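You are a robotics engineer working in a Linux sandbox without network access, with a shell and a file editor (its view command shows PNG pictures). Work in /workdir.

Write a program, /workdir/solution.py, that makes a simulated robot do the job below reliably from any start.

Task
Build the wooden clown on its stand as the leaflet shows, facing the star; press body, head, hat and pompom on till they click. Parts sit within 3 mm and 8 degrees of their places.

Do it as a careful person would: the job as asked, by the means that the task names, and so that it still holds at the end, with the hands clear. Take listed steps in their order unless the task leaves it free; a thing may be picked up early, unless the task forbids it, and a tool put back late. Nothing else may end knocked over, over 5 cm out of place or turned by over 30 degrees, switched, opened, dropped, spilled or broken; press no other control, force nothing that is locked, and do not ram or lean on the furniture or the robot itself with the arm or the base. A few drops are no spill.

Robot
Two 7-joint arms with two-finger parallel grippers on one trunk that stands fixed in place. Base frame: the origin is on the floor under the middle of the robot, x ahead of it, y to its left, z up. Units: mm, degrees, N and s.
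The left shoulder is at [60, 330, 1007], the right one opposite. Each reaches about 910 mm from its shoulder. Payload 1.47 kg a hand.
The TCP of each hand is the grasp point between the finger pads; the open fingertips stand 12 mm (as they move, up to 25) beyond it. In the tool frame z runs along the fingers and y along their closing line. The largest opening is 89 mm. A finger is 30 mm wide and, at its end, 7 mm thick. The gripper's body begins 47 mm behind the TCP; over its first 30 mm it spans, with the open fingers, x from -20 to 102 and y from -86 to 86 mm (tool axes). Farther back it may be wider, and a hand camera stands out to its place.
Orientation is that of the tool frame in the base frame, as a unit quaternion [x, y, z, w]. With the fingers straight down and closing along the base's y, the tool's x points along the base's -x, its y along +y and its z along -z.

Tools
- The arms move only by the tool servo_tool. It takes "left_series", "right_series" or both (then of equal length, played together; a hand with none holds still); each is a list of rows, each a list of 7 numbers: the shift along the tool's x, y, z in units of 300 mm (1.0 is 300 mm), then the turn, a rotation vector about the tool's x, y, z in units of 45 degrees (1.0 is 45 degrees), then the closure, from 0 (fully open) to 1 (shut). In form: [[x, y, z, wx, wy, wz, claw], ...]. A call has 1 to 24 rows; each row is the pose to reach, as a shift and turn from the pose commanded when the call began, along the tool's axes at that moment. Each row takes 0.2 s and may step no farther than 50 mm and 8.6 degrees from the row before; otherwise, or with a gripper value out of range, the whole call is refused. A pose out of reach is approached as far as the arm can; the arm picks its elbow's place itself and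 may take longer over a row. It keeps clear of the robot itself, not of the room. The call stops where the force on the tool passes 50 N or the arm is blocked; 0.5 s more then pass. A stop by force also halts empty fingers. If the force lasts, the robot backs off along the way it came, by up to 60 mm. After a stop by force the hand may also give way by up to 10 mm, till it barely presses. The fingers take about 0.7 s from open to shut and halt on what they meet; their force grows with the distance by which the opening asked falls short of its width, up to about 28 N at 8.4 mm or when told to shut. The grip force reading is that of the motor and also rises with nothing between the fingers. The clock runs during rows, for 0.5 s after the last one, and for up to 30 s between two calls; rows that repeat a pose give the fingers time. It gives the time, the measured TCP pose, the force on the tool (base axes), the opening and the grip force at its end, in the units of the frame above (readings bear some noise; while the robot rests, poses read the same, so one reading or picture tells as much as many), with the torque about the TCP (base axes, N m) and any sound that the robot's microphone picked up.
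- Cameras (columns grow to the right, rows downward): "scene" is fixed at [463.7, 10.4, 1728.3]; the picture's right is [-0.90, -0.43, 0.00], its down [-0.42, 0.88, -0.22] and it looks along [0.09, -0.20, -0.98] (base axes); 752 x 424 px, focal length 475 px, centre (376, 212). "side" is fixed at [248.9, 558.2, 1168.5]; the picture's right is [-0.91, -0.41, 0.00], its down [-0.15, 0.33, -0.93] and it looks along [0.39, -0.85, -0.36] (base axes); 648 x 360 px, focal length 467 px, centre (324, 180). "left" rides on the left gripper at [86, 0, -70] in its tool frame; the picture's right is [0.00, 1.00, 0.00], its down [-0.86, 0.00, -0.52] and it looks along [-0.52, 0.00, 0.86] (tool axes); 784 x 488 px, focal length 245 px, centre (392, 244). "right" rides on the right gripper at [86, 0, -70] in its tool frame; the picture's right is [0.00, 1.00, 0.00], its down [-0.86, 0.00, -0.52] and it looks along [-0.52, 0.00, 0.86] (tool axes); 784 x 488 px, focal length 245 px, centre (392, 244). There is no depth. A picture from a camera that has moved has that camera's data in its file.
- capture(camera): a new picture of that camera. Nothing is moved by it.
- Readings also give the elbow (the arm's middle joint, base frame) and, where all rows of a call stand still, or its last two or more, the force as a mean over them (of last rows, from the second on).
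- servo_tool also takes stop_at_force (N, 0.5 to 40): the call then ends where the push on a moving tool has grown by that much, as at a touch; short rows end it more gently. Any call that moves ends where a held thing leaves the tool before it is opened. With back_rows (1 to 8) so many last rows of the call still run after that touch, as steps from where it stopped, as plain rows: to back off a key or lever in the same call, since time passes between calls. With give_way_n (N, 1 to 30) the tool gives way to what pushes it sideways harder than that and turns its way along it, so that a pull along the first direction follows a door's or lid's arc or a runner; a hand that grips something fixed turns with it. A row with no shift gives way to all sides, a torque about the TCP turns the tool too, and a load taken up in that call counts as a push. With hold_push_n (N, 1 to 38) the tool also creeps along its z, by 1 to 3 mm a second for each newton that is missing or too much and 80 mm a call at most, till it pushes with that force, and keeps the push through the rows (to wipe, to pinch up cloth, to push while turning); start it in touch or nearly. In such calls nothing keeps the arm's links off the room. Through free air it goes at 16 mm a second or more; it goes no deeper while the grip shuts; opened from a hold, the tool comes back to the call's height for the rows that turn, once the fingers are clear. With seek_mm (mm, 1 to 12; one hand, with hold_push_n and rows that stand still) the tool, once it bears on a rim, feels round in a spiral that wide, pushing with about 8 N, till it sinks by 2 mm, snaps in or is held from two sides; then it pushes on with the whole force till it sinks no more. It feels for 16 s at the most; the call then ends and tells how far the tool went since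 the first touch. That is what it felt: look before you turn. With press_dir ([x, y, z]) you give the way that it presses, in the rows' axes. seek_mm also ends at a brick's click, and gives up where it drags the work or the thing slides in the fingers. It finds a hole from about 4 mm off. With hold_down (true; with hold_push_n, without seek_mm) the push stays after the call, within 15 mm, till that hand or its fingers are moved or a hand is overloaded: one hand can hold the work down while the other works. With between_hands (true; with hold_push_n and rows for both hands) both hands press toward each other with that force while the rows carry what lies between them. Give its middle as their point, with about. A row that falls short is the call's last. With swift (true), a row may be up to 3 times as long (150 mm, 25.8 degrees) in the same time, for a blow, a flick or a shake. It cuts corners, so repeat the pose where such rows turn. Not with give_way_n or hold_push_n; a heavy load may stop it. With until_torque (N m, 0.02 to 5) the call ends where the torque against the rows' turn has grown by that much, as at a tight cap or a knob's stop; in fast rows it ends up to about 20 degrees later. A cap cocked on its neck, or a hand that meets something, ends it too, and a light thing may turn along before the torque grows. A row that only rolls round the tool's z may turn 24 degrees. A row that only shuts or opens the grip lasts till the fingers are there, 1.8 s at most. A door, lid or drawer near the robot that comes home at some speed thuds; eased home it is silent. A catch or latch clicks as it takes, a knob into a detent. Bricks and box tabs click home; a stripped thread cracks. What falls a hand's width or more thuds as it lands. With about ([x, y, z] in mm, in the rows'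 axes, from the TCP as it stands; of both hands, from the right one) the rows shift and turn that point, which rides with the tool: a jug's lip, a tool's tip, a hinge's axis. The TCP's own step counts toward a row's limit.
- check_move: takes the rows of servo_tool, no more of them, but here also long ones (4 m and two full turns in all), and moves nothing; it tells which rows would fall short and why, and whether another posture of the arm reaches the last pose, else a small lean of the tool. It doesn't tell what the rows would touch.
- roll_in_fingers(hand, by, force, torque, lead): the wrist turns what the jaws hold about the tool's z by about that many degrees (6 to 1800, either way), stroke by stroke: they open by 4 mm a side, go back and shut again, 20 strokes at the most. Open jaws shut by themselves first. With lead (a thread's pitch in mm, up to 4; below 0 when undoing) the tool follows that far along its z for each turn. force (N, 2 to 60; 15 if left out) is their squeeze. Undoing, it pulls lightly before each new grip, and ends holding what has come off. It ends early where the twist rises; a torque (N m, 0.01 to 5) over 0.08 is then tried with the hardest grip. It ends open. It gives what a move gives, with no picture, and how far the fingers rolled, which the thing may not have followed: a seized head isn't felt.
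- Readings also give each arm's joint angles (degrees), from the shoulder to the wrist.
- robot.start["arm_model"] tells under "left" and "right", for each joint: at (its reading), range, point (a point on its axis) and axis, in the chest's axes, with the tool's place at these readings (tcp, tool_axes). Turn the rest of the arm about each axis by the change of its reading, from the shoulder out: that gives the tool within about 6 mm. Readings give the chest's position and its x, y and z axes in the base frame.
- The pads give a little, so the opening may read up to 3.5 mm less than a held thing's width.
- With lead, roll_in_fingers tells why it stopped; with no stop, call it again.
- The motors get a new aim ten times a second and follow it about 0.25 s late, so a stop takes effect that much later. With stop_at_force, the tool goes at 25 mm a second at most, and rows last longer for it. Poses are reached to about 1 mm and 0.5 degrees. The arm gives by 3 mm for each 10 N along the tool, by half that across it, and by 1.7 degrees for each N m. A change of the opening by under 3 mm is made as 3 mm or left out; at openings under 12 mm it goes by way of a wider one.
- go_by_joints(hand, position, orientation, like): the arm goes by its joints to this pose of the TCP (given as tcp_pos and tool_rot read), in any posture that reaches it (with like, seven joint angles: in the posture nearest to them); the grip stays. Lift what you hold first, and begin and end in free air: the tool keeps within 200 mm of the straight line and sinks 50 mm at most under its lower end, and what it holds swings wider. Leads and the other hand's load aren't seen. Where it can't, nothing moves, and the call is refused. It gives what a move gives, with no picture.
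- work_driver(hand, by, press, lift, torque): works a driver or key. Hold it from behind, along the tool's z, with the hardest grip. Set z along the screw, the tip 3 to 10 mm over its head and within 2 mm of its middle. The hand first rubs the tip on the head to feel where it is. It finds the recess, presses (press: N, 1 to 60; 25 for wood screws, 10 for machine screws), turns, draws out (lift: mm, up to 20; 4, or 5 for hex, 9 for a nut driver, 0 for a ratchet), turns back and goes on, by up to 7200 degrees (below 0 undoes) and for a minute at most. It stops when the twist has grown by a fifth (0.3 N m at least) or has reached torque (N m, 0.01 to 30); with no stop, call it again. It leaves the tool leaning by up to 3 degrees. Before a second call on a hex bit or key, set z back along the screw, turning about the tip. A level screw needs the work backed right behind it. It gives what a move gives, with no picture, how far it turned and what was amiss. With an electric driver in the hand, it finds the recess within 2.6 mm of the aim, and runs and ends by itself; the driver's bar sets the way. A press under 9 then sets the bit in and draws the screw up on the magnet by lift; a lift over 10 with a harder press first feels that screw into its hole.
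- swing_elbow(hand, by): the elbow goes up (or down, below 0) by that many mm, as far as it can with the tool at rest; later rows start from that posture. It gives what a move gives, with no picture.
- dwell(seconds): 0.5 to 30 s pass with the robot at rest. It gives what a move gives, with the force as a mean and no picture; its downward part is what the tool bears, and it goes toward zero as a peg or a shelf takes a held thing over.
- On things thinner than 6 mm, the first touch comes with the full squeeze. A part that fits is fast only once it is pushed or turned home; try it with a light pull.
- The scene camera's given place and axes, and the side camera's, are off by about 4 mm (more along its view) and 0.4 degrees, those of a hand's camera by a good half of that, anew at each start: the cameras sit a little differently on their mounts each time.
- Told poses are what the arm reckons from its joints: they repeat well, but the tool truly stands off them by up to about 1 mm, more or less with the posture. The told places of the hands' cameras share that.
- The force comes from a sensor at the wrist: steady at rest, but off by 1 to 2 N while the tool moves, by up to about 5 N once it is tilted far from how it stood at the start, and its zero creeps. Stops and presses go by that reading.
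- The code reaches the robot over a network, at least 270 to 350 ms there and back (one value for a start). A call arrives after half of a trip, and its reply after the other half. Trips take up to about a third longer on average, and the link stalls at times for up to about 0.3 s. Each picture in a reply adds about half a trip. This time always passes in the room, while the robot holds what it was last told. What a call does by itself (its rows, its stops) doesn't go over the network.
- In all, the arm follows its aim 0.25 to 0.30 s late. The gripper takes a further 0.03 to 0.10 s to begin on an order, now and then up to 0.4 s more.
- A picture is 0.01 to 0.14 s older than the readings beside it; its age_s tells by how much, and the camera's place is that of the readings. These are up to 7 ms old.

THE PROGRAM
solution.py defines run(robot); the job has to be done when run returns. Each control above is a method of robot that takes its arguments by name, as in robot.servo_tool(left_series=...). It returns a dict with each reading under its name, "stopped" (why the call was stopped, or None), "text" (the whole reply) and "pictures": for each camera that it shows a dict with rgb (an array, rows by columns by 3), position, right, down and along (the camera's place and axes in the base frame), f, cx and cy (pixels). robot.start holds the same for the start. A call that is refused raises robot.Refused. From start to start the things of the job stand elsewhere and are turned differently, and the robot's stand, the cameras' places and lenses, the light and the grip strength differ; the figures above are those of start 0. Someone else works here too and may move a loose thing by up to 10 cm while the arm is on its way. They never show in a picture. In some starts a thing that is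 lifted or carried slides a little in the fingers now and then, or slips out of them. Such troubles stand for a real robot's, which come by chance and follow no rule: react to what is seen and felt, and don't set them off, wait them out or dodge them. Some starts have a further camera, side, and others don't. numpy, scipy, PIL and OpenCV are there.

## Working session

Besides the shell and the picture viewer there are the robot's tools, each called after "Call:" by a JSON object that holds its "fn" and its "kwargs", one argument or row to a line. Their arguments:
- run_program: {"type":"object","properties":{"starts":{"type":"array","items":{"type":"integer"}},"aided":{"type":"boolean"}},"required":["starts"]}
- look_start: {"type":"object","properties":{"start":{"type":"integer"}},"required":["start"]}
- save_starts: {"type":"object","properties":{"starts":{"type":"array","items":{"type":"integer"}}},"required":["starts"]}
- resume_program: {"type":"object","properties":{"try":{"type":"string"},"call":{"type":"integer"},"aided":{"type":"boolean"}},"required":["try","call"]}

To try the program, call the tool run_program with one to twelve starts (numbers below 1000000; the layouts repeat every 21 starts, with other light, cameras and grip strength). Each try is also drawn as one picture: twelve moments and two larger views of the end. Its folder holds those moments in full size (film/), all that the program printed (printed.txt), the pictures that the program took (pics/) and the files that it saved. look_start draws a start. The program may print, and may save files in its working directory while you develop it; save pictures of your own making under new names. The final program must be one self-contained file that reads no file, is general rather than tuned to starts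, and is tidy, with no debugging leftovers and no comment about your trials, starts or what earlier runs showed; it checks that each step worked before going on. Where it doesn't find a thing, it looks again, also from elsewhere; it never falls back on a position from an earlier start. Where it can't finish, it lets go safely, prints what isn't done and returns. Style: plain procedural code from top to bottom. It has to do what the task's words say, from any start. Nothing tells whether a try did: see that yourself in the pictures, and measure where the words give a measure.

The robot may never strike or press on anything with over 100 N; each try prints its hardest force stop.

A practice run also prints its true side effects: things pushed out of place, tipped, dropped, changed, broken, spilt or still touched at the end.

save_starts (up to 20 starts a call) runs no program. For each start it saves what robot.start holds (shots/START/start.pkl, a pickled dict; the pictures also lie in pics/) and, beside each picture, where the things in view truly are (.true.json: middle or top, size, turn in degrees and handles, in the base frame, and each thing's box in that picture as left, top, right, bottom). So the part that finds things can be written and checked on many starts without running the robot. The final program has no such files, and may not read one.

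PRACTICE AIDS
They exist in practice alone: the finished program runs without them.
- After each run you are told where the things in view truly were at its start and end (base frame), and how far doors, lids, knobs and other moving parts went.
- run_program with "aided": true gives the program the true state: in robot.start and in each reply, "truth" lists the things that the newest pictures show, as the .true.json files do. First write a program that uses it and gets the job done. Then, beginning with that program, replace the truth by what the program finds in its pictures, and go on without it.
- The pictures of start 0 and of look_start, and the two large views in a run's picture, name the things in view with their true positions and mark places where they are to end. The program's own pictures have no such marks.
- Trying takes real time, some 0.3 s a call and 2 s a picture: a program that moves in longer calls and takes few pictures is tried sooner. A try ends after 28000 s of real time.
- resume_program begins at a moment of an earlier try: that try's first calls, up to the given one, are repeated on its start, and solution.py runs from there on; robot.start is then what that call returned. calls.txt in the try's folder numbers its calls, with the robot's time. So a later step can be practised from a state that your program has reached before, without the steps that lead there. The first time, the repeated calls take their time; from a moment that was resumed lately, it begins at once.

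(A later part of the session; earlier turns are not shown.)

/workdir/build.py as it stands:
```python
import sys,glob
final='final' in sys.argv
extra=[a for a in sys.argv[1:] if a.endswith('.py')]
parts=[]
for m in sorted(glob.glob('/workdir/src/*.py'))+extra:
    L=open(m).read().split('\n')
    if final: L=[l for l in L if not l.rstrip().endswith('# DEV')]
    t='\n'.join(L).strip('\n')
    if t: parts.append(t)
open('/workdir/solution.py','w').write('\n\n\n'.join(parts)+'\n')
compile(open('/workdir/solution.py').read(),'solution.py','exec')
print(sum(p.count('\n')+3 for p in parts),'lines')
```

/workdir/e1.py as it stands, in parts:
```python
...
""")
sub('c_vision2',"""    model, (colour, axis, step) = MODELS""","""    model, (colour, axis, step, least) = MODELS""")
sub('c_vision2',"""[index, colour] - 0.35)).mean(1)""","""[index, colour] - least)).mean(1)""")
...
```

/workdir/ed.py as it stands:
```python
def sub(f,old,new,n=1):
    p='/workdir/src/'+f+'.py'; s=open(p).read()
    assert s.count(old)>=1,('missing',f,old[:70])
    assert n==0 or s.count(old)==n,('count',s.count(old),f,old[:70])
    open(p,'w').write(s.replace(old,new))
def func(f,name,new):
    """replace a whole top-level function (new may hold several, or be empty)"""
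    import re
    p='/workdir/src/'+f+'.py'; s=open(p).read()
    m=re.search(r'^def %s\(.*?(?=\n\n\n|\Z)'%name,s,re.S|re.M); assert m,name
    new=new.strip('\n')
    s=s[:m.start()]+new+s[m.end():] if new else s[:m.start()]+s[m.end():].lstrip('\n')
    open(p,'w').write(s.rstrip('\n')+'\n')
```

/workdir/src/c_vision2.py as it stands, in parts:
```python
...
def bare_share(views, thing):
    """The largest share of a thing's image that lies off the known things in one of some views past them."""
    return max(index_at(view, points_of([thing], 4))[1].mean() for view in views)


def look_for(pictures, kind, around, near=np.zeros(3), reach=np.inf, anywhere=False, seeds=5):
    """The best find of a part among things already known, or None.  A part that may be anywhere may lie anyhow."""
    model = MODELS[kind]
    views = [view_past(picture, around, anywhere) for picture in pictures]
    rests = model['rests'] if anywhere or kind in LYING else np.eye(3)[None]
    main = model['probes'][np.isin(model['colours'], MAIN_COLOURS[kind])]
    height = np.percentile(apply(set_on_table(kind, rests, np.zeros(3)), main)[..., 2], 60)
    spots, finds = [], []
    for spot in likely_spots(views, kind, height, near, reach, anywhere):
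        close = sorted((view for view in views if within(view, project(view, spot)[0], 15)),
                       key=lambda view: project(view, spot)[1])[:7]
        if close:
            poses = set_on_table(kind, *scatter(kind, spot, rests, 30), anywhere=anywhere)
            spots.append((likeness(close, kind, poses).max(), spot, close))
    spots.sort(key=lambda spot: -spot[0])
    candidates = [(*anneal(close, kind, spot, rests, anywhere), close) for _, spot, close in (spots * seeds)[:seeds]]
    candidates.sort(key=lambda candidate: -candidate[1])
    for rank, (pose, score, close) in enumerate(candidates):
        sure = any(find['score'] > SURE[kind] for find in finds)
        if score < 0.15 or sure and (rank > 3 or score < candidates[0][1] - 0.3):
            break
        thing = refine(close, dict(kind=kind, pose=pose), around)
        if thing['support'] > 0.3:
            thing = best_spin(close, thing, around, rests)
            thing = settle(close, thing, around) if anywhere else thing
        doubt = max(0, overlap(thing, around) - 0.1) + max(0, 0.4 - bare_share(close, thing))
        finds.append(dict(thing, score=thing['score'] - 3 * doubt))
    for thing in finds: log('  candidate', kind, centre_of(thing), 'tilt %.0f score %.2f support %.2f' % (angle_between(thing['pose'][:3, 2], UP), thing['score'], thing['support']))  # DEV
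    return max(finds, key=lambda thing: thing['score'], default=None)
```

View /tmp/a.png

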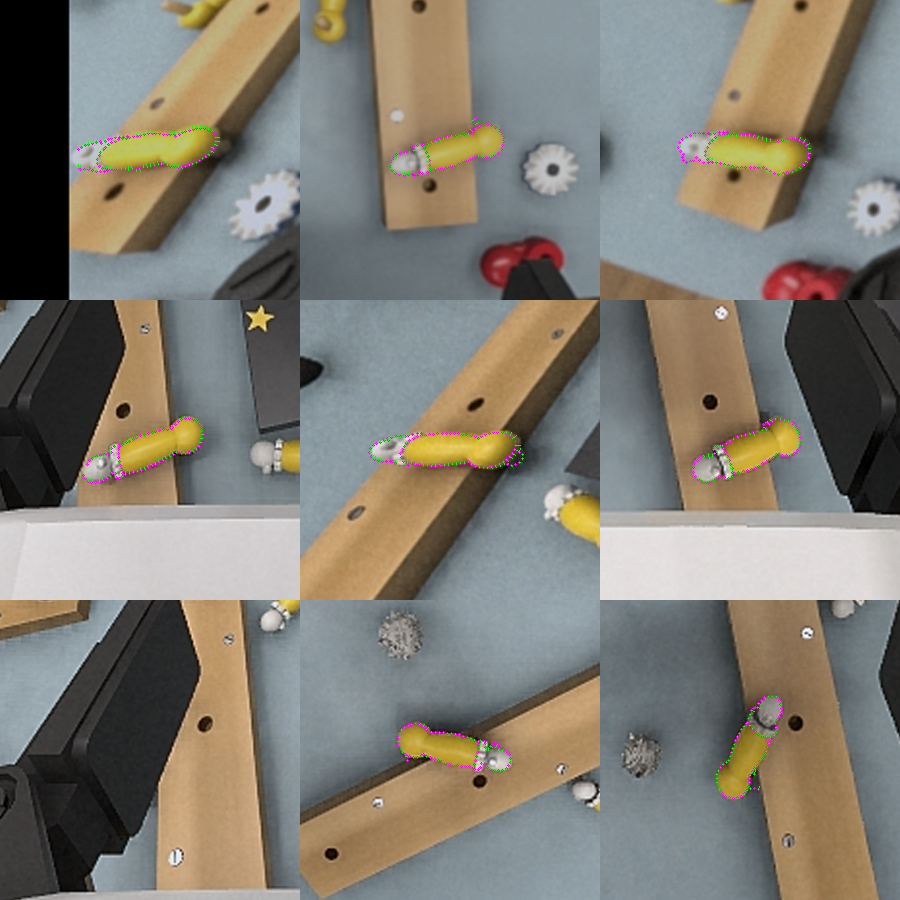

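```bash
cd /workdir && cat > e.py <<'E'
from ed import *
sub('c_vision2', '''+ max(0, 0.4 - bare_share(close, thing))
''', '''+ max(0, 0.4 - bare_share(close, thing)) * anywhere
''')
E
./py e.py; sed -n 330,835p src/g_hands.py
```

```text
                       model['weights'] * np.sqrt(len(model['points']))))
    points, normals, colours, weights = map(np.concatenate, zip(*probes))
    bare = distance_to(pieces, points + 1.5 * normals) > 0
    MODELS[name] = dict(MODELS['stand'], pieces=pieces, middle=middle, probes=points[bare], normals=normals[bare],
                        colours=colours[bare], weights=weights[bare] / weights[bare].sum())
    return dict(kind=name, pose=the('stand')['pose'])


def measure_lean(pictures):
    """Fits the head with all that it carries, as it leans on the neck; tells how far the pompom stands off for that."""
    base, top = joined('base', map(the, ('stand', 'body')), 0 * UP), joined('top', map(the, TOP), 128 * UP)
    around = [thing for thing in known_things() if thing['kind'] not in ('stand', 'body', *TOP)]
    fit(pictures, [base, top], [STAND_LEEWAY, TOP_LEEWAY], around, (10, 6, 4, 3, 2, 2), pictures[0]['hand'])
    log('  lean', apply(invert(base['pose']) @ top['pose'], 204 * UP[None])[0], 'supports %.2f/%d %.2f/%d' % (base['support'], base['shown'], top['support'], top['shown']), 'TRUE', true_seat(the('pompom')))  # DEV
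    if min(base['support'], top['support']) < 0.4:
        return 0.0
    former, the('stand')['pose'] = the('stand')['pose'], base['pose']
    move_stand(former)
    for kind in TOP:
        the(kind)['pose'] = top['pose'] @ the(kind)['seat']
    return length(apply(invert(base['pose']) @ top['pose'], 204 * UP[None])[0, :2])


def hanging_pose(kind, place, pictures):
    """Of the poses in which a part may hang on its peg, the one that best agrees with the pictures."""
    count, entry = 500, STEPS[kind]['entry']
    steps = np.c_[RNG.uniform(0, entry, count), RNG.normal(0, 3, (count, 2)), RNG.uniform(-180, 180, count)]
    steps[::2, 0] = 0
    for scale in (1, 0.4, 0):
        poses = place @ frame(np.clip(steps[:, :1], 0, entry + 2) * UP, turn('XYZ', *steps[:, 1:].T))
        order = np.argsort(-likeness(pictures, kind, poses))
        steps = steps[order[np.arange(count) % 10]] + RNG.normal(0, scale, (count, 4)) * (3, 3, 3, 8)
    return poses[order[0]]


def tip_is_bare(place, pictures):
    """Whether the pictures from above show the tip of the hat at the place where the pompom should cover it."""
    points, shares = apply(place, np.mgrid[-1:2:2, -1:2:2, 1:6:2].reshape(3, -1).T), []
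    for picture in pictures:
        index, seen = index_at(picture, points)
        seen &= picture['pose'][2, 3] > place[2, 3]
        shares += list(MODELS['colours'][index[seen]][:, MAIN_COLOURS['hat']].sum(1))
    return sum(shares) > 0.35 * len(shares)


def judge_seat(part, pictures):
    """Notes as a placed part's fault what the pictures show to be wrong with it; more lenient after each correction."""
    kind, hand, around = part['kind'], pictures[0]['hand'], known_things(part)
    lean = measure_lean(pictures) if kind == 'pompom' and all('seat' in the(each) for each in TOP) else 0
    part['pose'] = place_of(kind, part['seat'])
    place = measure_seat(part, part['seat'], pictures, hand)
    if part['support'] < 0.75:
        rival = dict(kind=kind, pose=hanging_pose(kind, place, pictures))
        refine(pictures, rival, around, (4, 3, 2, 2), hand, (np.eye(3), (1, 1, 2), (4, 4, 8)))
        log('  hanging support %.2f against %.2f' % (rival['support'], part['support']), truth_error(rival))  # DEV
        if rival['support'] > max(part['support'] + 0.1, 0.5):
            part.update(pose=rival['pose'], support=rival['support'])
    if kind == 'head' and spin_to_marks(pictures, part, around):
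        refine(pictures, part, around, (4, 3, 2, 2), hand, PLACED_LEEWAY)
    side, height, tilt, spin = misfit(kind, part['pose'], place)
    leniency = min(part.get('corrections', 0), 3)
    if (tip_is_bare(place, pictures) if kind == 'pompom' else is_missing(part)) or side > 4 or tilt > 25:
        part['fault'] = 'is off its peg'
    elif abs(spin) > 3.5 + (0.5 if kind == 'arm' else 1.0) * leniency:
        part['fault'] = 'sits askew'
    elif kind == 'head' and part['marked'] < 0.25 and not leniency:
        part['fault'] = 'is not checked'
    elif kind in CLICKING and not part['clicked']:
        part['fault'] = 'has not clicked'
    elif height > (2.8 if kind in ('arm', 'balloon') else 2.1) + 0.3 * leniency:
        part['fault'] = 'sits askew'
    elif lean > 1.7 + 0.3 * leniency:
        part['fault'] = 'leans'
    else:
        part['fault'] = None
    log('SEAT', kind, 'side %.1f height %.1f tilt %.1f spin %.1f' % (side, height, tilt, spin), part['fault'], 'TRUE', true_seat(part))  # DEV
    return place


# ---------------------------------------------------------------- handling

def go_to(hand, pose, posture):
    joints, reached = inverse(hand, pose, posture, 14)
    if not reached[0]:
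        raise Setback('the %s arm does not reach' % hand)
    travel(hand, joints[0])


def feel_to(hand, goal, force=6.0, stride=5.0):
    """Moves the tool straight to a pose, or till it touches, and leaves no push; tells how far it stays short."""
    arm = ARMS[hand]
    free = arm['force']
    for _ in range(4):
        before = arm['pose'][:3, 3]
        stopped = glide(hand, [goal], stride, stop_at_force=force)['stopped']
        short = (goal - arm['pose'])[:3, 3]
        if not stopped or length(arm['pose'][:3, 3] - before) < 1.5:
            break
    if not stopped and length(short) > 1.2 and (free - arm['force']) @ unit(short) > 1.5:
        glide(hand, [shifted(arm['pose'], -0.8 * short)])
    return length(short)


def press(hand):
    """Pushes straight down, harder and harder, until a click is heard or the hand slides; then eases off."""
    arm, clicks = ARMS[hand], LINK['clicks']
    start, free, asked = arm['pose'][:3, 3], arm['force'], np.zeros(3)
    for _ in range(24):
        step = -2.2 * UP + 0.3 * (arm['force'] - free) * [1, 1, 0]
        if glide(hand, [shifted(arm['pose'], step)], rest=1)['stopped']:
            return
        asked += step
        if LINK['clicks'] > clicks or start[2] - arm['pose'][2, 3] > 5.5 or (arm['force'] - free)[2] > 43:
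            break
    log('pressed', 'F', arm['force'] - free, 'moved', arm['pose'][:3, 3] - start, 'asked', asked, 'CLICK' * (LINK['clicks'] > clicks))  # DEV
    glide(hand, [shifted(arm['pose'], 0.92 * (arm['pose'][:3, 3] - start - asked))], 6)


def roomy_opening(tool, width, obstacles):
    """The widest useful opening that leaves the fingers as much room as a narrow one."""
    openings = [min(width + extra, FULL_OPENING) for extra in (PLAY, 14, 22)]
    gaps = [min(hand_gap(np.array([tool, backed(tool, 20)]), opening, obstacles, 5).min(),
                room_gap(apply(tool, hand_points(opening))).min() + 3) for opening in openings]
    return [opening for opening, gap in zip(openings, gaps) if gap >= min(gaps[0], 4)][-1]


def reach_for(part, move):
    """Brings the open hand before a part and looks; gives the tool's pose for the grip."""
    hand, former = move['hand'], move['place']
    tool, part['pose'] = former @ move['grip'], former
    park(OTHER[hand])
    go_to_open(hand, tool, move['posture'], roomy_opening(tool, move['width'], obstacles_besides(part)))
    check_presence(part, snapshot(hand))
    change = part['pose'] @ invert(former)
    pads = backed(tool, 5 - fingertip(move['width']))[:3, 3]
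    swing = turn('Z', 0 if part['kind'] in ROUND else to_vector(change[:3, :3])[2])
    return frame(apply(change, pads[None])[0] * [1, 1, 0] + pads * UP, swing) @ shifted(tool, -pads)


def go_to_open(hand, tool, posture, opening):
    """Brings a hand with some opening to where it comes in from; it travels with the narrower opening."""
    if opening < ARMS[hand]['opening']:
        get_clear(hand)
        set_opening(hand, opening)
    go_to(hand, backed(tool, BACK_OFF), posture)
    if opening > ARMS[hand]['opening'] + 1:
        set_opening(hand, opening)


def come_in(hand, tool):
    """Comes in along the fingers, and eases them off the table if that holds them up; tells whether they got there."""
    arm = ARMS[hand]
    glide(hand, [backed(tool, BACK_OFF - 12)])
    short = feel_to(hand, tool)
    if 0.8 < short < 4:
        glide(hand, [shifted(arm['pose'], UP) if (arm['pose'] - tool)[2, 3] > 1.2 else tool])
    return short < 4


def take_hold(hand, part, tool, width):
    arm = ARMS[hand]
    start = arm['pose']
    if come_in(hand, tool):
        set_opening(hand, 0)
        log('gripped', part['kind'], 'opening', arm['opening'], 'of', width)  # DEV
        if max(EMPTY, width - 14) < arm['opening'] < width + 5:
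            across = arm['pose'][:3, 1]
            part['pose'] = shifted(part['pose'], across * (across @ (arm['pose'] - tool)[:3, 3]))
            grip = invert(arm['pose']) @ part['pose']
            arm.update(load=part, grip=grip, settled=grip, width=width, since=part.get('setbacks', 0))
            return
        set_opening(hand, max(width, arm['opening']) + PLAY)
    glide(hand, [start])
    part.update(misses=part.get('misses', 0) + 1, looked=False, fallen=True)
    raise Setback('the %s hand got no hold of the %s' % (hand, part['kind']))


def let_go(hand):
    """Opens the fingers a little and backs off along them."""
    arm = ARMS[hand]
    arm['load'] = None
    set_opening(hand, max(arm['width'], arm['opening']) + PLAY)
    glide(hand, [backed(arm['pose'], BACK_OFF)], 10)


def put_away(hand, count=400):
    """Lays what a hand holds onto a free spot of the table, as low as it can lie while it is in the fingers."""
    arm = ARMS[hand]
    part = arm['load']
    if part is None:
        return
    park(OTHER[hand])
    feel_to(hand, shifted(arm['pose'], LIFT * UP), 8, 8)
    kind, spots = part['kind'], free_spots(part, 4) or [arm['pose'][:3, 3]]
    axes = aim(RNG.uniform(-90, 90, count), RNG.uniform(0, 55, count), RNG.uniform(0, 360, count))
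    tools = set_on_table(kind, axes @ arm['grip'][:3, :3], np.resize(spots, (count, 3))) @ invert(arm['grip'])
    corners = np.concatenate([piece['corners'] for piece in hand_pieces(arm['width'])])
    tools = shifted(tools, np.maximum(0, ROOM['top'] + 4 - apply(tools, corners)[..., 2].min(1))[:, None] * UP)
    costs, postures = rate(hand, tools, np.full(count, arm['width']), obstacles_besides(part), LIFT)
    costs += centre_of(dict(part, pose=tools @ arm['grip']))[:, 2] / 2
    goal = shifted(arm['pose'], (ROOM['top'] + 20 - arm['pose'][2, 3]) * UP)
    for i in np.argsort(costs)[:min(6, np.isfinite(costs).sum())]:
        try:
            go_to(hand, shifted(tools[i], LIFT * UP), postures[i])
        except NoWay:
            continue
        goal = shifted(tools[i], -2 * UP)
        break
    feel_to(hand, goal, 3)
    let_go(hand)
    part.update(lost=True, fallen=True, misses=0)


def empty_hands(but=None):
    for hand in HANDS:
        if ARMS[hand]['load'] is not but:
            put_away(hand)


def make_stroke(move, thing):
    """Pushes with the shut fingers, or drags under their tips, if a thing is still there; tells how far they went."""
    hand, path, former = move['hand'], move['path'], centre_of(thing)
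    arm = ARMS[hand]
    park(OTHER[hand])
    go_to_open(hand, move['tool'], move['posture'], 0)
    check_presence(thing, snapshot(hand))
    tool = shifted(move['tool'], (centre_of(thing) - former) * [1, 1, 0])
    arrived = come_in(hand, tool)
    if arrived and move['on_top']:
        feel_to(hand, shifted(arm['pose'], -7 * UP), 3, 2)
        glide(hand, [arm['pose']] * 3 + [shifted(arm['pose'], path[-1])], 4, hold_push_n=7,
              press_dir=(-arm['pose'][2, :3]).tolist())
    elif arrived:
        for goal in shifted(tool, path + (arm['pose'][2, 3] - tool[2, 3]) * UP):
            if feel_to(hand, goal) > 3:
                break
    clear = shifted(arm['pose'], 6 * UP if move['on_top'] else -3 * unit(path[-1] - path[-2]))
    went = (arm['pose'] - tool)[:3, 3] @ unit(path[-1])
    glide(hand, [clear, backed(clear, BACK_OFF)], 10)
    return went


def shove(part, move):
    """Pushes or drags a loose part along the table."""
    pushed = max(0, make_stroke(move, part) - 8) * unit(move['path'][-1])
    part.update(pose=shifted(part['pose'], pushed), lost=True, fallen=True, misses=0, shoves=part.get('shoves', 0) + 1)


def pick(part, move):
    hand, way = move['hand'], UP
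    arm = ARMS[hand]
    take_hold(hand, part, reach_for(part, move), move['width'])
    if part['kind'] == 'balloon' and part['pose'][2, 2] > 0.9:      # its stick jams as it leans in the hole
        pivot, lean = apply(part['pose'], 7 * UP[None])[0], to_vector(swing_between(part['pose'][:3, 2], UP))
        feel_to(hand, frame(pivot, from_vector(min(4, length(lean)) * unit(lean))) @ shifted(arm['pose'], -pivot))
        way = part['pose'][:3, 2]
    if feel_to(hand, shifted(arm['pose'], LIFT * way), 12, 8) > LIFT - 15:
        let_go(hand)
        part.update(misses=part.get('misses', 0) + 1, looked=False, fallen=True)
        raise Setback('the %s is stuck' % part['kind'])
    check_hold(hand, [snapshot(hand)])


def set_down(part, move):
    hand = move['hand']
    arm = ARMS[hand]
    park(OTHER[hand])
    go_to(hand, shifted(move['place'] @ invert(arm['grip']), LIFT * UP), move['posture'])
    check_hold(hand, [snapshot(hand)])
    tool = move['place'] @ invert(arm['grip'])
    tool = shifted(tool, max(0, 1 - room_gap(apply(tool, hand_points(arm['opening']))).min()) * UP)
    glide(hand, [shifted(tool, 15 * UP)])
    feel_to(hand, shifted(tool, -UP), 4, 3)
    let_go(hand)
    doubtful = abs(move['place'][2, 2]) < 0.999 or part['kind'] == 'pompom'
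    part.update(pose=move['place'], looked=False, fallen=doubtful, misses=0)
    check_presence(part, snapshot(hand))


def rate_hand_overs(part, move, places):
    """What it costs to pass a part over at each of some poses, and the postures of both arms.

    It is best done low over a free stretch of table, and on the way to the stand.
    """
    taker, giver, obstacles = move['hand'], OTHER[move['hand']], obstacles_besides(part)
    holds = {giver: (invert(ARMS[giver]['grip']), ARMS[giver]['width']), taker: (move['grip'], move['width'])}
    spots, flat = centre_of(dict(part, pose=places)), obstacles[thin_out(obstacles * [1, 1, 0], 12), :2]
    carried = length(spots - centre_of(part)) + length(spots - centre_of(the('stand')))
    costs = exposure(spots) * (6 + carried / 40) + np.maximum(0, 60 - KDTree(flat).query(spots[:, :2])[0]) / 30
    live, postures = np.arange(len(places)), {hand: np.zeros((len(places), 7)) for hand in HANDS}
    for hand in HANDS:
        tools, width = places[live] @ holds[hand][0], holds[hand][1]
        cost, postures[hand][live] = rate(hand, tools, np.full(len(live), width), obstacles, 0, alone=True)
        room = room_gap(apply(tools, hand_points(width + 22)[::10])).min(1, initial=30)
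        costs[live] += cost + np.where((hand_gap(tools, width, obstacles, 30) > 25) & (room > 15), 0, np.inf)
        live = live[np.isfinite(costs[live])]
    if len(live):
        gaps = arm_gaps('right', postures['right'][live], obstacles, postures['left'][live])
        costs[live] += np.where(gaps > 15, np.maximum(0, 30 - gaps) / 10, np.inf)
    return costs, postures


def meeting_postures(part, move, count=1500):
    """The postures in which both hands best hold a part at once: picked by chance, then bettered."""
    giver, middle = OTHER[move['hand']], frame(MODELS[part['kind']]['middle'])
    across = unit(invert(ARMS[giver]['grip'])[:3, 2] - move['grip'][:3, 2]) * (1 if giver == 'right' else -1)
    axes = (from_vector(RNG.normal(0, 22, (count, 3)) * [1, 0, 1]) @ turn('Y', RNG.uniform(0, 360, count))
            @ Rotation.align_vectors([0, 1, 0], across)[0].as_matrix())
    spots = RNG.uniform((ROOM['front'] + 50, -300, 60), (700, 150, 230), (count, 3)) + ROOM['top'] * UP
    for _ in range(3):
        costs, postures = rate_hand_overs(part, move, frame(spots, axes) @ invert(middle))
        if not np.isfinite(costs.min()):
            raise Setback('the hands find no place to meet')
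        DEV['meet'] = (spots[np.isfinite(costs)], costs[np.isfinite(costs)]); log('meeting', spots[costs.argmin()], 'cost %.1f' % costs.min(), np.isfinite(costs).sum())  # DEV
        best = np.resize(np.argsort(costs)[:min(12, np.isfinite(costs).sum())], 400)
        steps = RNG.normal(0, 1, (len(best), 6)) * (20, 25, 15, 7, 7, 7) * (np.arange(len(best)) >= 12)[:, None]
        spots, axes = spots[best] + steps[:, :3], from_vector(steps[:, 3:]) @ axes[best]
    return {hand: postures[hand][costs.argmin()] for hand in HANDS}


def pass_over(part, move):
    taker, giver = move['hand'], OTHER[move['hand']]
    postures = meeting_postures(part, move)
    park(taker)
    travel(giver, postures[giver])
    fingers = hand_points(ARMS[giver]['width'] + PLAY)
    tool = part['pose'] @ move['grip']
    go_to_open(taker, tool, postures[taker], roomy_opening(tool, move['width'], apply(ARMS[giver]['pose'], fingers)))
    pictures = [snapshot(hand) for hand in HANDS]
    check_hold(giver, pictures)
    tool = part['pose'] @ move['grip']
    if hand_gap(tool[None], ARMS[taker]['opening'], apply(ARMS[giver]['pose'], fingers))[0] < 0:
        raise Setback('the fingers are in the way of each other')
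    seen = dict(part)
    fit(pictures, [seen], [(np.eye(3), (3, 3, 3), (1, 1, 1))], known_things(part), (3, 2, 2), taker)
    ARMS[giver]['load'], part['pose'] = None, seen['pose']
    try:
        take_hold(taker, part, seen['pose'] @ move['grip'], move['width'])
    except Setback:
        ARMS[giver]['load'] = part
        raise
    let_go(giver)
    check_hold(taker, [snapshot(hand) for hand in HANDS])


def side_views(hand, part, spot, coming):
    """Pictures of a held part and the peg at a spot, taken from two sides by the free hand."""
    pictures, carrier = [], the(STEPS[part['kind']]['carrier'])
    for side in (-35, 35):
        ideal = aim(heading(spot - ARMS[hand]['pivots'][0]) + side, 70)[:, 2]
        try:
            pictures.append(watch(hand, spot + 5 * UP, ideal, [part, carrier], pictures, coming))
        except NoWay:
            break
    return pictures


def line_up(hand, part, seat, pictures):
    """Brings a held part just over its peg, looking again after each correction; gives the tool's pose at the seat."""
    arm, kind = ARMS[hand], part['kind']
    sides = len(pictures)
    for look in range(4):
        pictures, steady = pictures + [snapshot(hand)], look > 0 and sides > 1
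        check_hold(hand, pictures, steady)
        tool = aligned(kind, measure_seat(part, seat, pictures, hand, steady), part['pose']) @ invert(arm['grip'])
        above = shifted(tool, (STEPS[kind]['entry'] + 4) * UP)
        shift, swing = (above - arm['pose'])[:3, 3], length(to_vector(above[:3, :3] @ arm['pose'][:3, :3].T))
        log('  line up: shift', shift, 'swing %.1f' % swing)  # DEV
        glide(hand, [shifted(above, 4 * UP)] * int(length(shift[:2]) > 2 or swing > 5) + [above], 10)
        if length((arm['pose'] - above)[:2, 3]) > 0.3:
            glide(hand, [above])
        if length(shift) < 2 and swing < 4:
            break
        pictures = [snapshot(OTHER[hand])] if sides else []
    return tool


def find_entry(hand, kind, tool, drop):
    """Feels whether a held part enters; the balloon's blunt stick taps round its hole.  Gives the tool's pose."""
    entry = STEPS[kind]['entry']
    for tap in range(10 if kind == 'balloon' else 1):
        probe = shifted(tool, 0.55 * np.sqrt(tap) * turn('Z', 137.5 * tap)[:, 0])
        if tap:
            glide(hand, [shifted(ARMS[hand]['pose'], 3 * UP), shifted(probe, (entry + 3) * UP)])
        if feel_to(hand, shifted(probe, max(drop, entry - 7) * UP), 4, 1.5) < 4.5:
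            log('  entered at tap', tap)  # DEV
            feel_to(hand, shifted(probe, drop * UP), 6, 4)
            break
    return probe


def lower_onto(hand, part, seat, tool, drop, steady):
    """Slides a held part down its peg, to a height of drop over its seat, and makes sure that it is on."""
    arm, kind = ARMS[hand], part['kind']
    entry, clicks = STEPS[kind]['entry'], LINK['clicks']
    stray = RNG.normal(0, min(0.4 * part.get('peg misses', 0), 1), 3) * [1, 1, 0]
    tool = find_entry(hand, kind, shifted(tool, stray), drop)
    for _ in range(3):
        pictures = [snapshot(each) for each in HANDS]
        measure_hold(hand, pictures)
        place = measure_seat(part, seat, pictures, hand, steady)
        side, height, tilt, spin = misfit(kind, part['pose'], place)
        log('descended', kind, 'side %.1f height %.1f of %.0f tilt %.1f spin %.1f' % (side, height, drop, tilt, spin), 'hand', (arm['pose'] - tool)[:3, 3], 'F', arm['force'])  # DEV
        if LINK['clicks'] == clicks and (side > 3.5 or height > entry - 2.5 or tilt > 25):
            break
        middle, upright = centre_of(part) if kind in ROUND else part['pose'][:3, 3], aligned(kind, place, part['pose'])
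        swing = upright[:3, :3] @ part['pose'][:3, :3].T if tilt > 4 else turn('Z', -spin)
        goal = frame(middle, swing) @ shifted(arm['pose'], -middle)
        if tilt > 4 or abs(spin) > 1.5:
            feel_to(hand, goal)
        down = height < drop + 3 + 1.5 * (kind in CLICKING) or LINK['clicks'] > clicks
        if down or feel_to(hand, shifted(goal, (drop - height) * UP), 8, 3) < 2:
            return
    else:
        if kind != 'shoe' or height < 25:
            return
    glide(hand, [shifted(arm['pose'], (tool[2, 3] + entry + HOVER - arm['pose'][2, 3]) * UP)], 6)
    part.update({'peg misses': part.get('peg misses', 0) + 1, 'fallen': True})
    ROOM['jostled'] = part['peg misses'] % 2 == 0
    raise Setback('the %s missed its peg' % kind)


def mount(part, move):
    hand, stand, kind = move['hand'], the('stand'), part['kind']
    arm, entry, clicks = ARMS[hand], STEPS[kind]['entry'], LINK['clicks']
    seat = min(free_seats(kind), key=lambda seat: misfit(kind, move['place'], place_of(kind, seat))[0])
    drop = max(0, misfit(kind, move['place'], place_of(kind, seat))[1])
    tool = move['place'] @ invert(arm['grip'])
    coming = inverse(hand, np.array([tool, backed(tool, BACK_OFF)]), move['posture'], 14)[0]
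    park(OTHER[hand])
    try:
        go_to(hand, shifted(tool, (entry - drop + HOVER) * UP), move['posture'])
        check_presence(stand, snapshot(hand))
        pictures = side_views(OTHER[hand], part, place_of(kind, seat)[:3, 3] + entry * UP, coming)
        lower_onto(hand, part, seat, line_up(hand, part, seat, pictures), drop, len(pictures) > 1)
        if DEV.get('peg press'): clicks += 1  # DEV
        if kind in CLICKING and LINK['clicks'] == clicks:
            press(hand)
        let_go(hand)
    finally:
        side, height = misfit(kind, part['pose'], place_of(kind, seat))[:2]
        if not holder_of(part) and side < 8 and height < entry + HOVER + 5:       # let go, or slipped out over its peg
            part.update(seat=seat, pose=place_of(kind, seat), clicked=LINK['clicks'] > clicks, lost=False,
                        fault='is not checked')
    judge_seat(part, [snapshot(hand), snapshot(OTHER[hand])])


def straighten(part, place):
    """Takes a placed part again, and turns it and pushes it to where it belongs."""
    kind = part['kind']
    move = plan_touch(part, *grips_for(part), aligned(kind, place, part['pose']))
    hand, clicks, tool = move['hand'], LINK['clicks'], reach_for(part, move)
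    arm, reckoned = ARMS[hand], shifted(place, (part['pose'] - move['place'])[:3, 3] * [1, 1, 0])
    take_hold(hand, part, tool, move['width'])
    goal, height = aligned(kind, reckoned, part['pose']) @ invert(arm['grip']), misfit(kind, part['pose'], place)[1]
    feel_to(hand, shifted(goal, height * UP), 8, 2)
    for _ in range(5 if kind == 'hat' else 1):
        feel_to(hand, shifted(goal, min(height, 0) * UP), 8, 2)
        if length((goal - arm['pose'])[:2, 3]) < 0.45:
            break
    if kind in CLICKING and not part['clicked'] and LINK['clicks'] == clicks:
        press(hand)
    let_go(hand)
    part.update(pose=place, clicked=part['clicked'] or LINK['clicks'] > clicks)


def swivel(shoe, place):
    """Turns a placed shoe by its toe, whatever it carries by now.  Only the last stroke counts as a correction."""
    move = plan_swivel(shoe, place)
    make_stroke(move, the('stand'))
    shoe.update(pose=move['place'], corrections=shoe['corrections'] - (not move['whole']))


def press_home(part, place):
    """Presses on the top of a placed part with the fingertips, which hold its peg between them."""
    move = plan_touch(part, *pressing_grips(part['kind']), part['pose'])
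    hand, clicks = move['hand'], LINK['clicks']
    ARMS[hand]['width'] = move['width']
    if come_in(hand, reach_for(part, move)):
        set_opening(hand, 0)
        press(hand)
    let_go(hand)
    part.update(pose=place, clicked=LINK['clicks'] > clicks, misses=part.get('misses', 0) + 1)


def put_right(part):
    """Takes a closer look at a placed part that seems faulty, and mends what this shows."""
    kind = part['kind']
    slopes = (68, 55, 20) if kind != 'pompom' else (60, 45, 20)
    pictures = views_of(centre_of(part), slopes[:2 + (kind in MARKED)], [part])
    place = judge_seat(part, pictures) if pictures else part['pose']
    fault, (_, height, _, spin) = part['fault'], misfit(kind, part['pose'], place)
    if fault:
        part['corrections'] = part.get('corrections', 0) + 1
    if fault in ('has not clicked', 'sits askew', 'leans'):
        empty_hands()
    if fault == 'is off its peg' and part['corrections'] > 2 * part['clicked']:
        part.update(lost=True, fallen=True)
    elif fault == 'has not clicked':
        press_home(part, place)
    elif fault == 'sits askew' and kind == 'body' and abs(spin) > 90 and not part['clicked']:
        del part['seat']        # back to front on two pegs: it has to come off again
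    elif fault == 'sits askew' and kind == 'shoe' and height < 2.5:
        swivel(part, place)
    elif fault == 'sits askew':
        straighten(part, place)
```

```bash
cd /workdir && rm -rf runs/04[6-9]_* runs/05[0-3]_*; ./py build.py x7.py; du -sh runs
```

```text
3204 lines
19G	runs
```

Call:
{"fn": "run_program", "kwargs": {
  "starts": [184,194],
  "aided": true
}}

```text
start 184: the program ran to its end; ended at 506 s after 269 calls; force stops 0; side effects: none; picture: runs/055_start184/film.png
truly, at the start (base frame, mm): doll stand middle [697.0, -9.0, 777.0], turned -94.0 degrees; clown shoe middle [540.0, 28.0, 747.0], turned -29.0 degrees; ankle frill middle [810.0, 207.0, 744.0], turned -77.0 degrees; striped leg bead middle [551.0, -54.0, 752.0], turned -32.0 degrees; clown arm middle [746.0, -33.0, 751.0], turned -92.0 degrees; clown shoe middle [734.0, -120.0, 747.0], turned -157.0 degrees; ankle frill middle [645.0, -347.0, 744.0], turned 74.0 degrees; striped leg bead middle [563.0, 206.0, 752.0], turned -29.0 degrees; clown arm middle [800.0, -183.0, 748.0], turned -21.0 degrees; neck ruff middle [767.0, -210.0, 744.0], turned 103.0 degrees; yarn hair ring middle [644.0, -246.0, 744.0], turned -81.0 degrees; wooden balloon middle [725.0, 117.0, 801.0], turned -90.0 degrees; clown body middle [758.0, -343.0, 759.0], turned -49.0 degrees; clown head middle [639.0, -107.0, 756.0], turned 50.0 degrees; clown hat middle [540.0, -123.0, 756.0], turned 13.0 degrees; pompom middle [574.0, -305.0, 748.0], turned 149.0 degrees
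truly, at the end (base frame, mm): doll stand middle [697.0, -9.0, 777.0], turned -94.0 degrees; clown shoe middle [540.0, 28.0, 747.0], turned -29.0 degrees; ankle frill middle [810.0, 207.0, 744.0], turned -77.0 degrees; striped leg bead middle [551.0, -54.0, 752.0], turned -32.0 degrees; clown arm middle [746.0, -33.0, 751.0], turned -92.0 degrees; clown shoe middle [734.0, -120.0, 747.0], turned -157.0 degrees; ankle frill middle [645.0, -347.0, 744.0], turned 74.0 degrees; striped leg bead middle [603.0, 7.0, 752.0], turned -69.0 degrees; clown arm middle [800.0, -183.0, 748.0], turned -21.0 degrees; neck ruff middle [767.0, -210.0, 744.0], turned 103.0 degrees; yarn hair ring middle [644.0, -246.0, 744.0], turned -81.0 degrees; wooden balloon middle [725.0, 117.0, 801.0], turned -90.0 degrees; clown body middle [758.0, -343.0, 759.0], turned -49.0 degrees; clown head middle [639.0, -107.0, 756.0], turned 50.0 degrees; clown hat middle [540.0, -123.0, 756.0], turned 13.0 degrees; pompom middle [574.0, -305.0, 748.0], turned 149.0 degrees
staged bead (690, 300, 775)
the bead is nowhere to be seen
held by left

start 194: the program ran to its end; ended at 505 s after 290 calls; force stops 0; side effects: none; picture: runs/055_start194/film.png
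truly, at the start (base frame, mm): doll stand middle [669.0, -18.0, 777.0], turned -80.0 degrees; clown shoe middle [545.0, -324.0, 747.0], turned 89.0 degrees; ankle frill middle [781.0, -59.0, 744.0], turned -60.0 degrees; striped leg bead middle [673.0, 180.0, 752.0], turned -120.0 degrees; clown arm middle [569.0, 57.0, 750.0], turned 125.0 degrees; clown shoe middle [797.0, -199.0, 747.0], turned 175.0 degrees; ankle frill middle [743.0, -185.0, 744.0], turned 81.0 degrees; striped leg bead middle [576.0, 176.0, 752.0], turned 77.0 degrees; clown arm middle [774.0, 105.0, 745.0], turned 171.0 degrees; neck ruff middle [613.0, -143.0, 744.0], turned 21.0 degrees; yarn hair ring middle [566.0, -216.0, 744.0], turned -176.0 degrees; wooden balloon middle [725.0, 117.0, 801.0], turned -90.0 degrees; clown body middle [643.0, -296.0, 759.0], turned -94.0 degrees; clown head middle [750.0, -292.0, 756.0], turned -152.0 degrees; clown hat middle [765.0, -110.0, 756.0], turned -74.0 degrees; pompom middle [588.0, 53.0, 748.0], turned 108.0 degrees
truly, at the end (base frame, mm): doll stand middle [669.0, -18.0, 777.0], turned -80.0 degrees; clown shoe middle [545.0, -324.0, 747.0], turned 89.0 degrees; ankle frill middle [565.0, -66.0, 744.0], turned 17.0 degrees; striped leg bead middle [673.0, 180.0, 752.0], turned -120.0 degrees; clown arm middle [569.0, 57.0, 750.0], turned 125.0 degrees; clown shoe middle [797.0, -199.0, 747.0], turned 175.0 degrees; ankle frill middle [743.0, -185.0, 744.0], turned 81.0 degrees; striped leg bead middle [576.0, 176.0, 752.0], turned 77.0 degrees; clown arm middle [774.0, 105.0, 745.0], turned 171.0 degrees; neck ruff middle [613.0, -143.0, 744.0], turned 21.0 degrees; yarn hair ring middle [566.0, -216.0, 744.0], turned -176.0 degrees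; wooden balloon middle [725.0, 117.0, 801.0], turned -90.0 degrees; clown body middle [643.0, -296.0, 759.0], turned -94.0 degrees; clown head middle [750.0, -292.0, 756.0], turned -152.0 degrees; clown hat middle [765.0, -110.0, 756.0], turned -74.0 degrees; pompom middle [588.0, 53.0, 748.0], turned 108.0 degrees
staged frill (620, 320, 775)
the frill is nowhere to be seen
held by left
```

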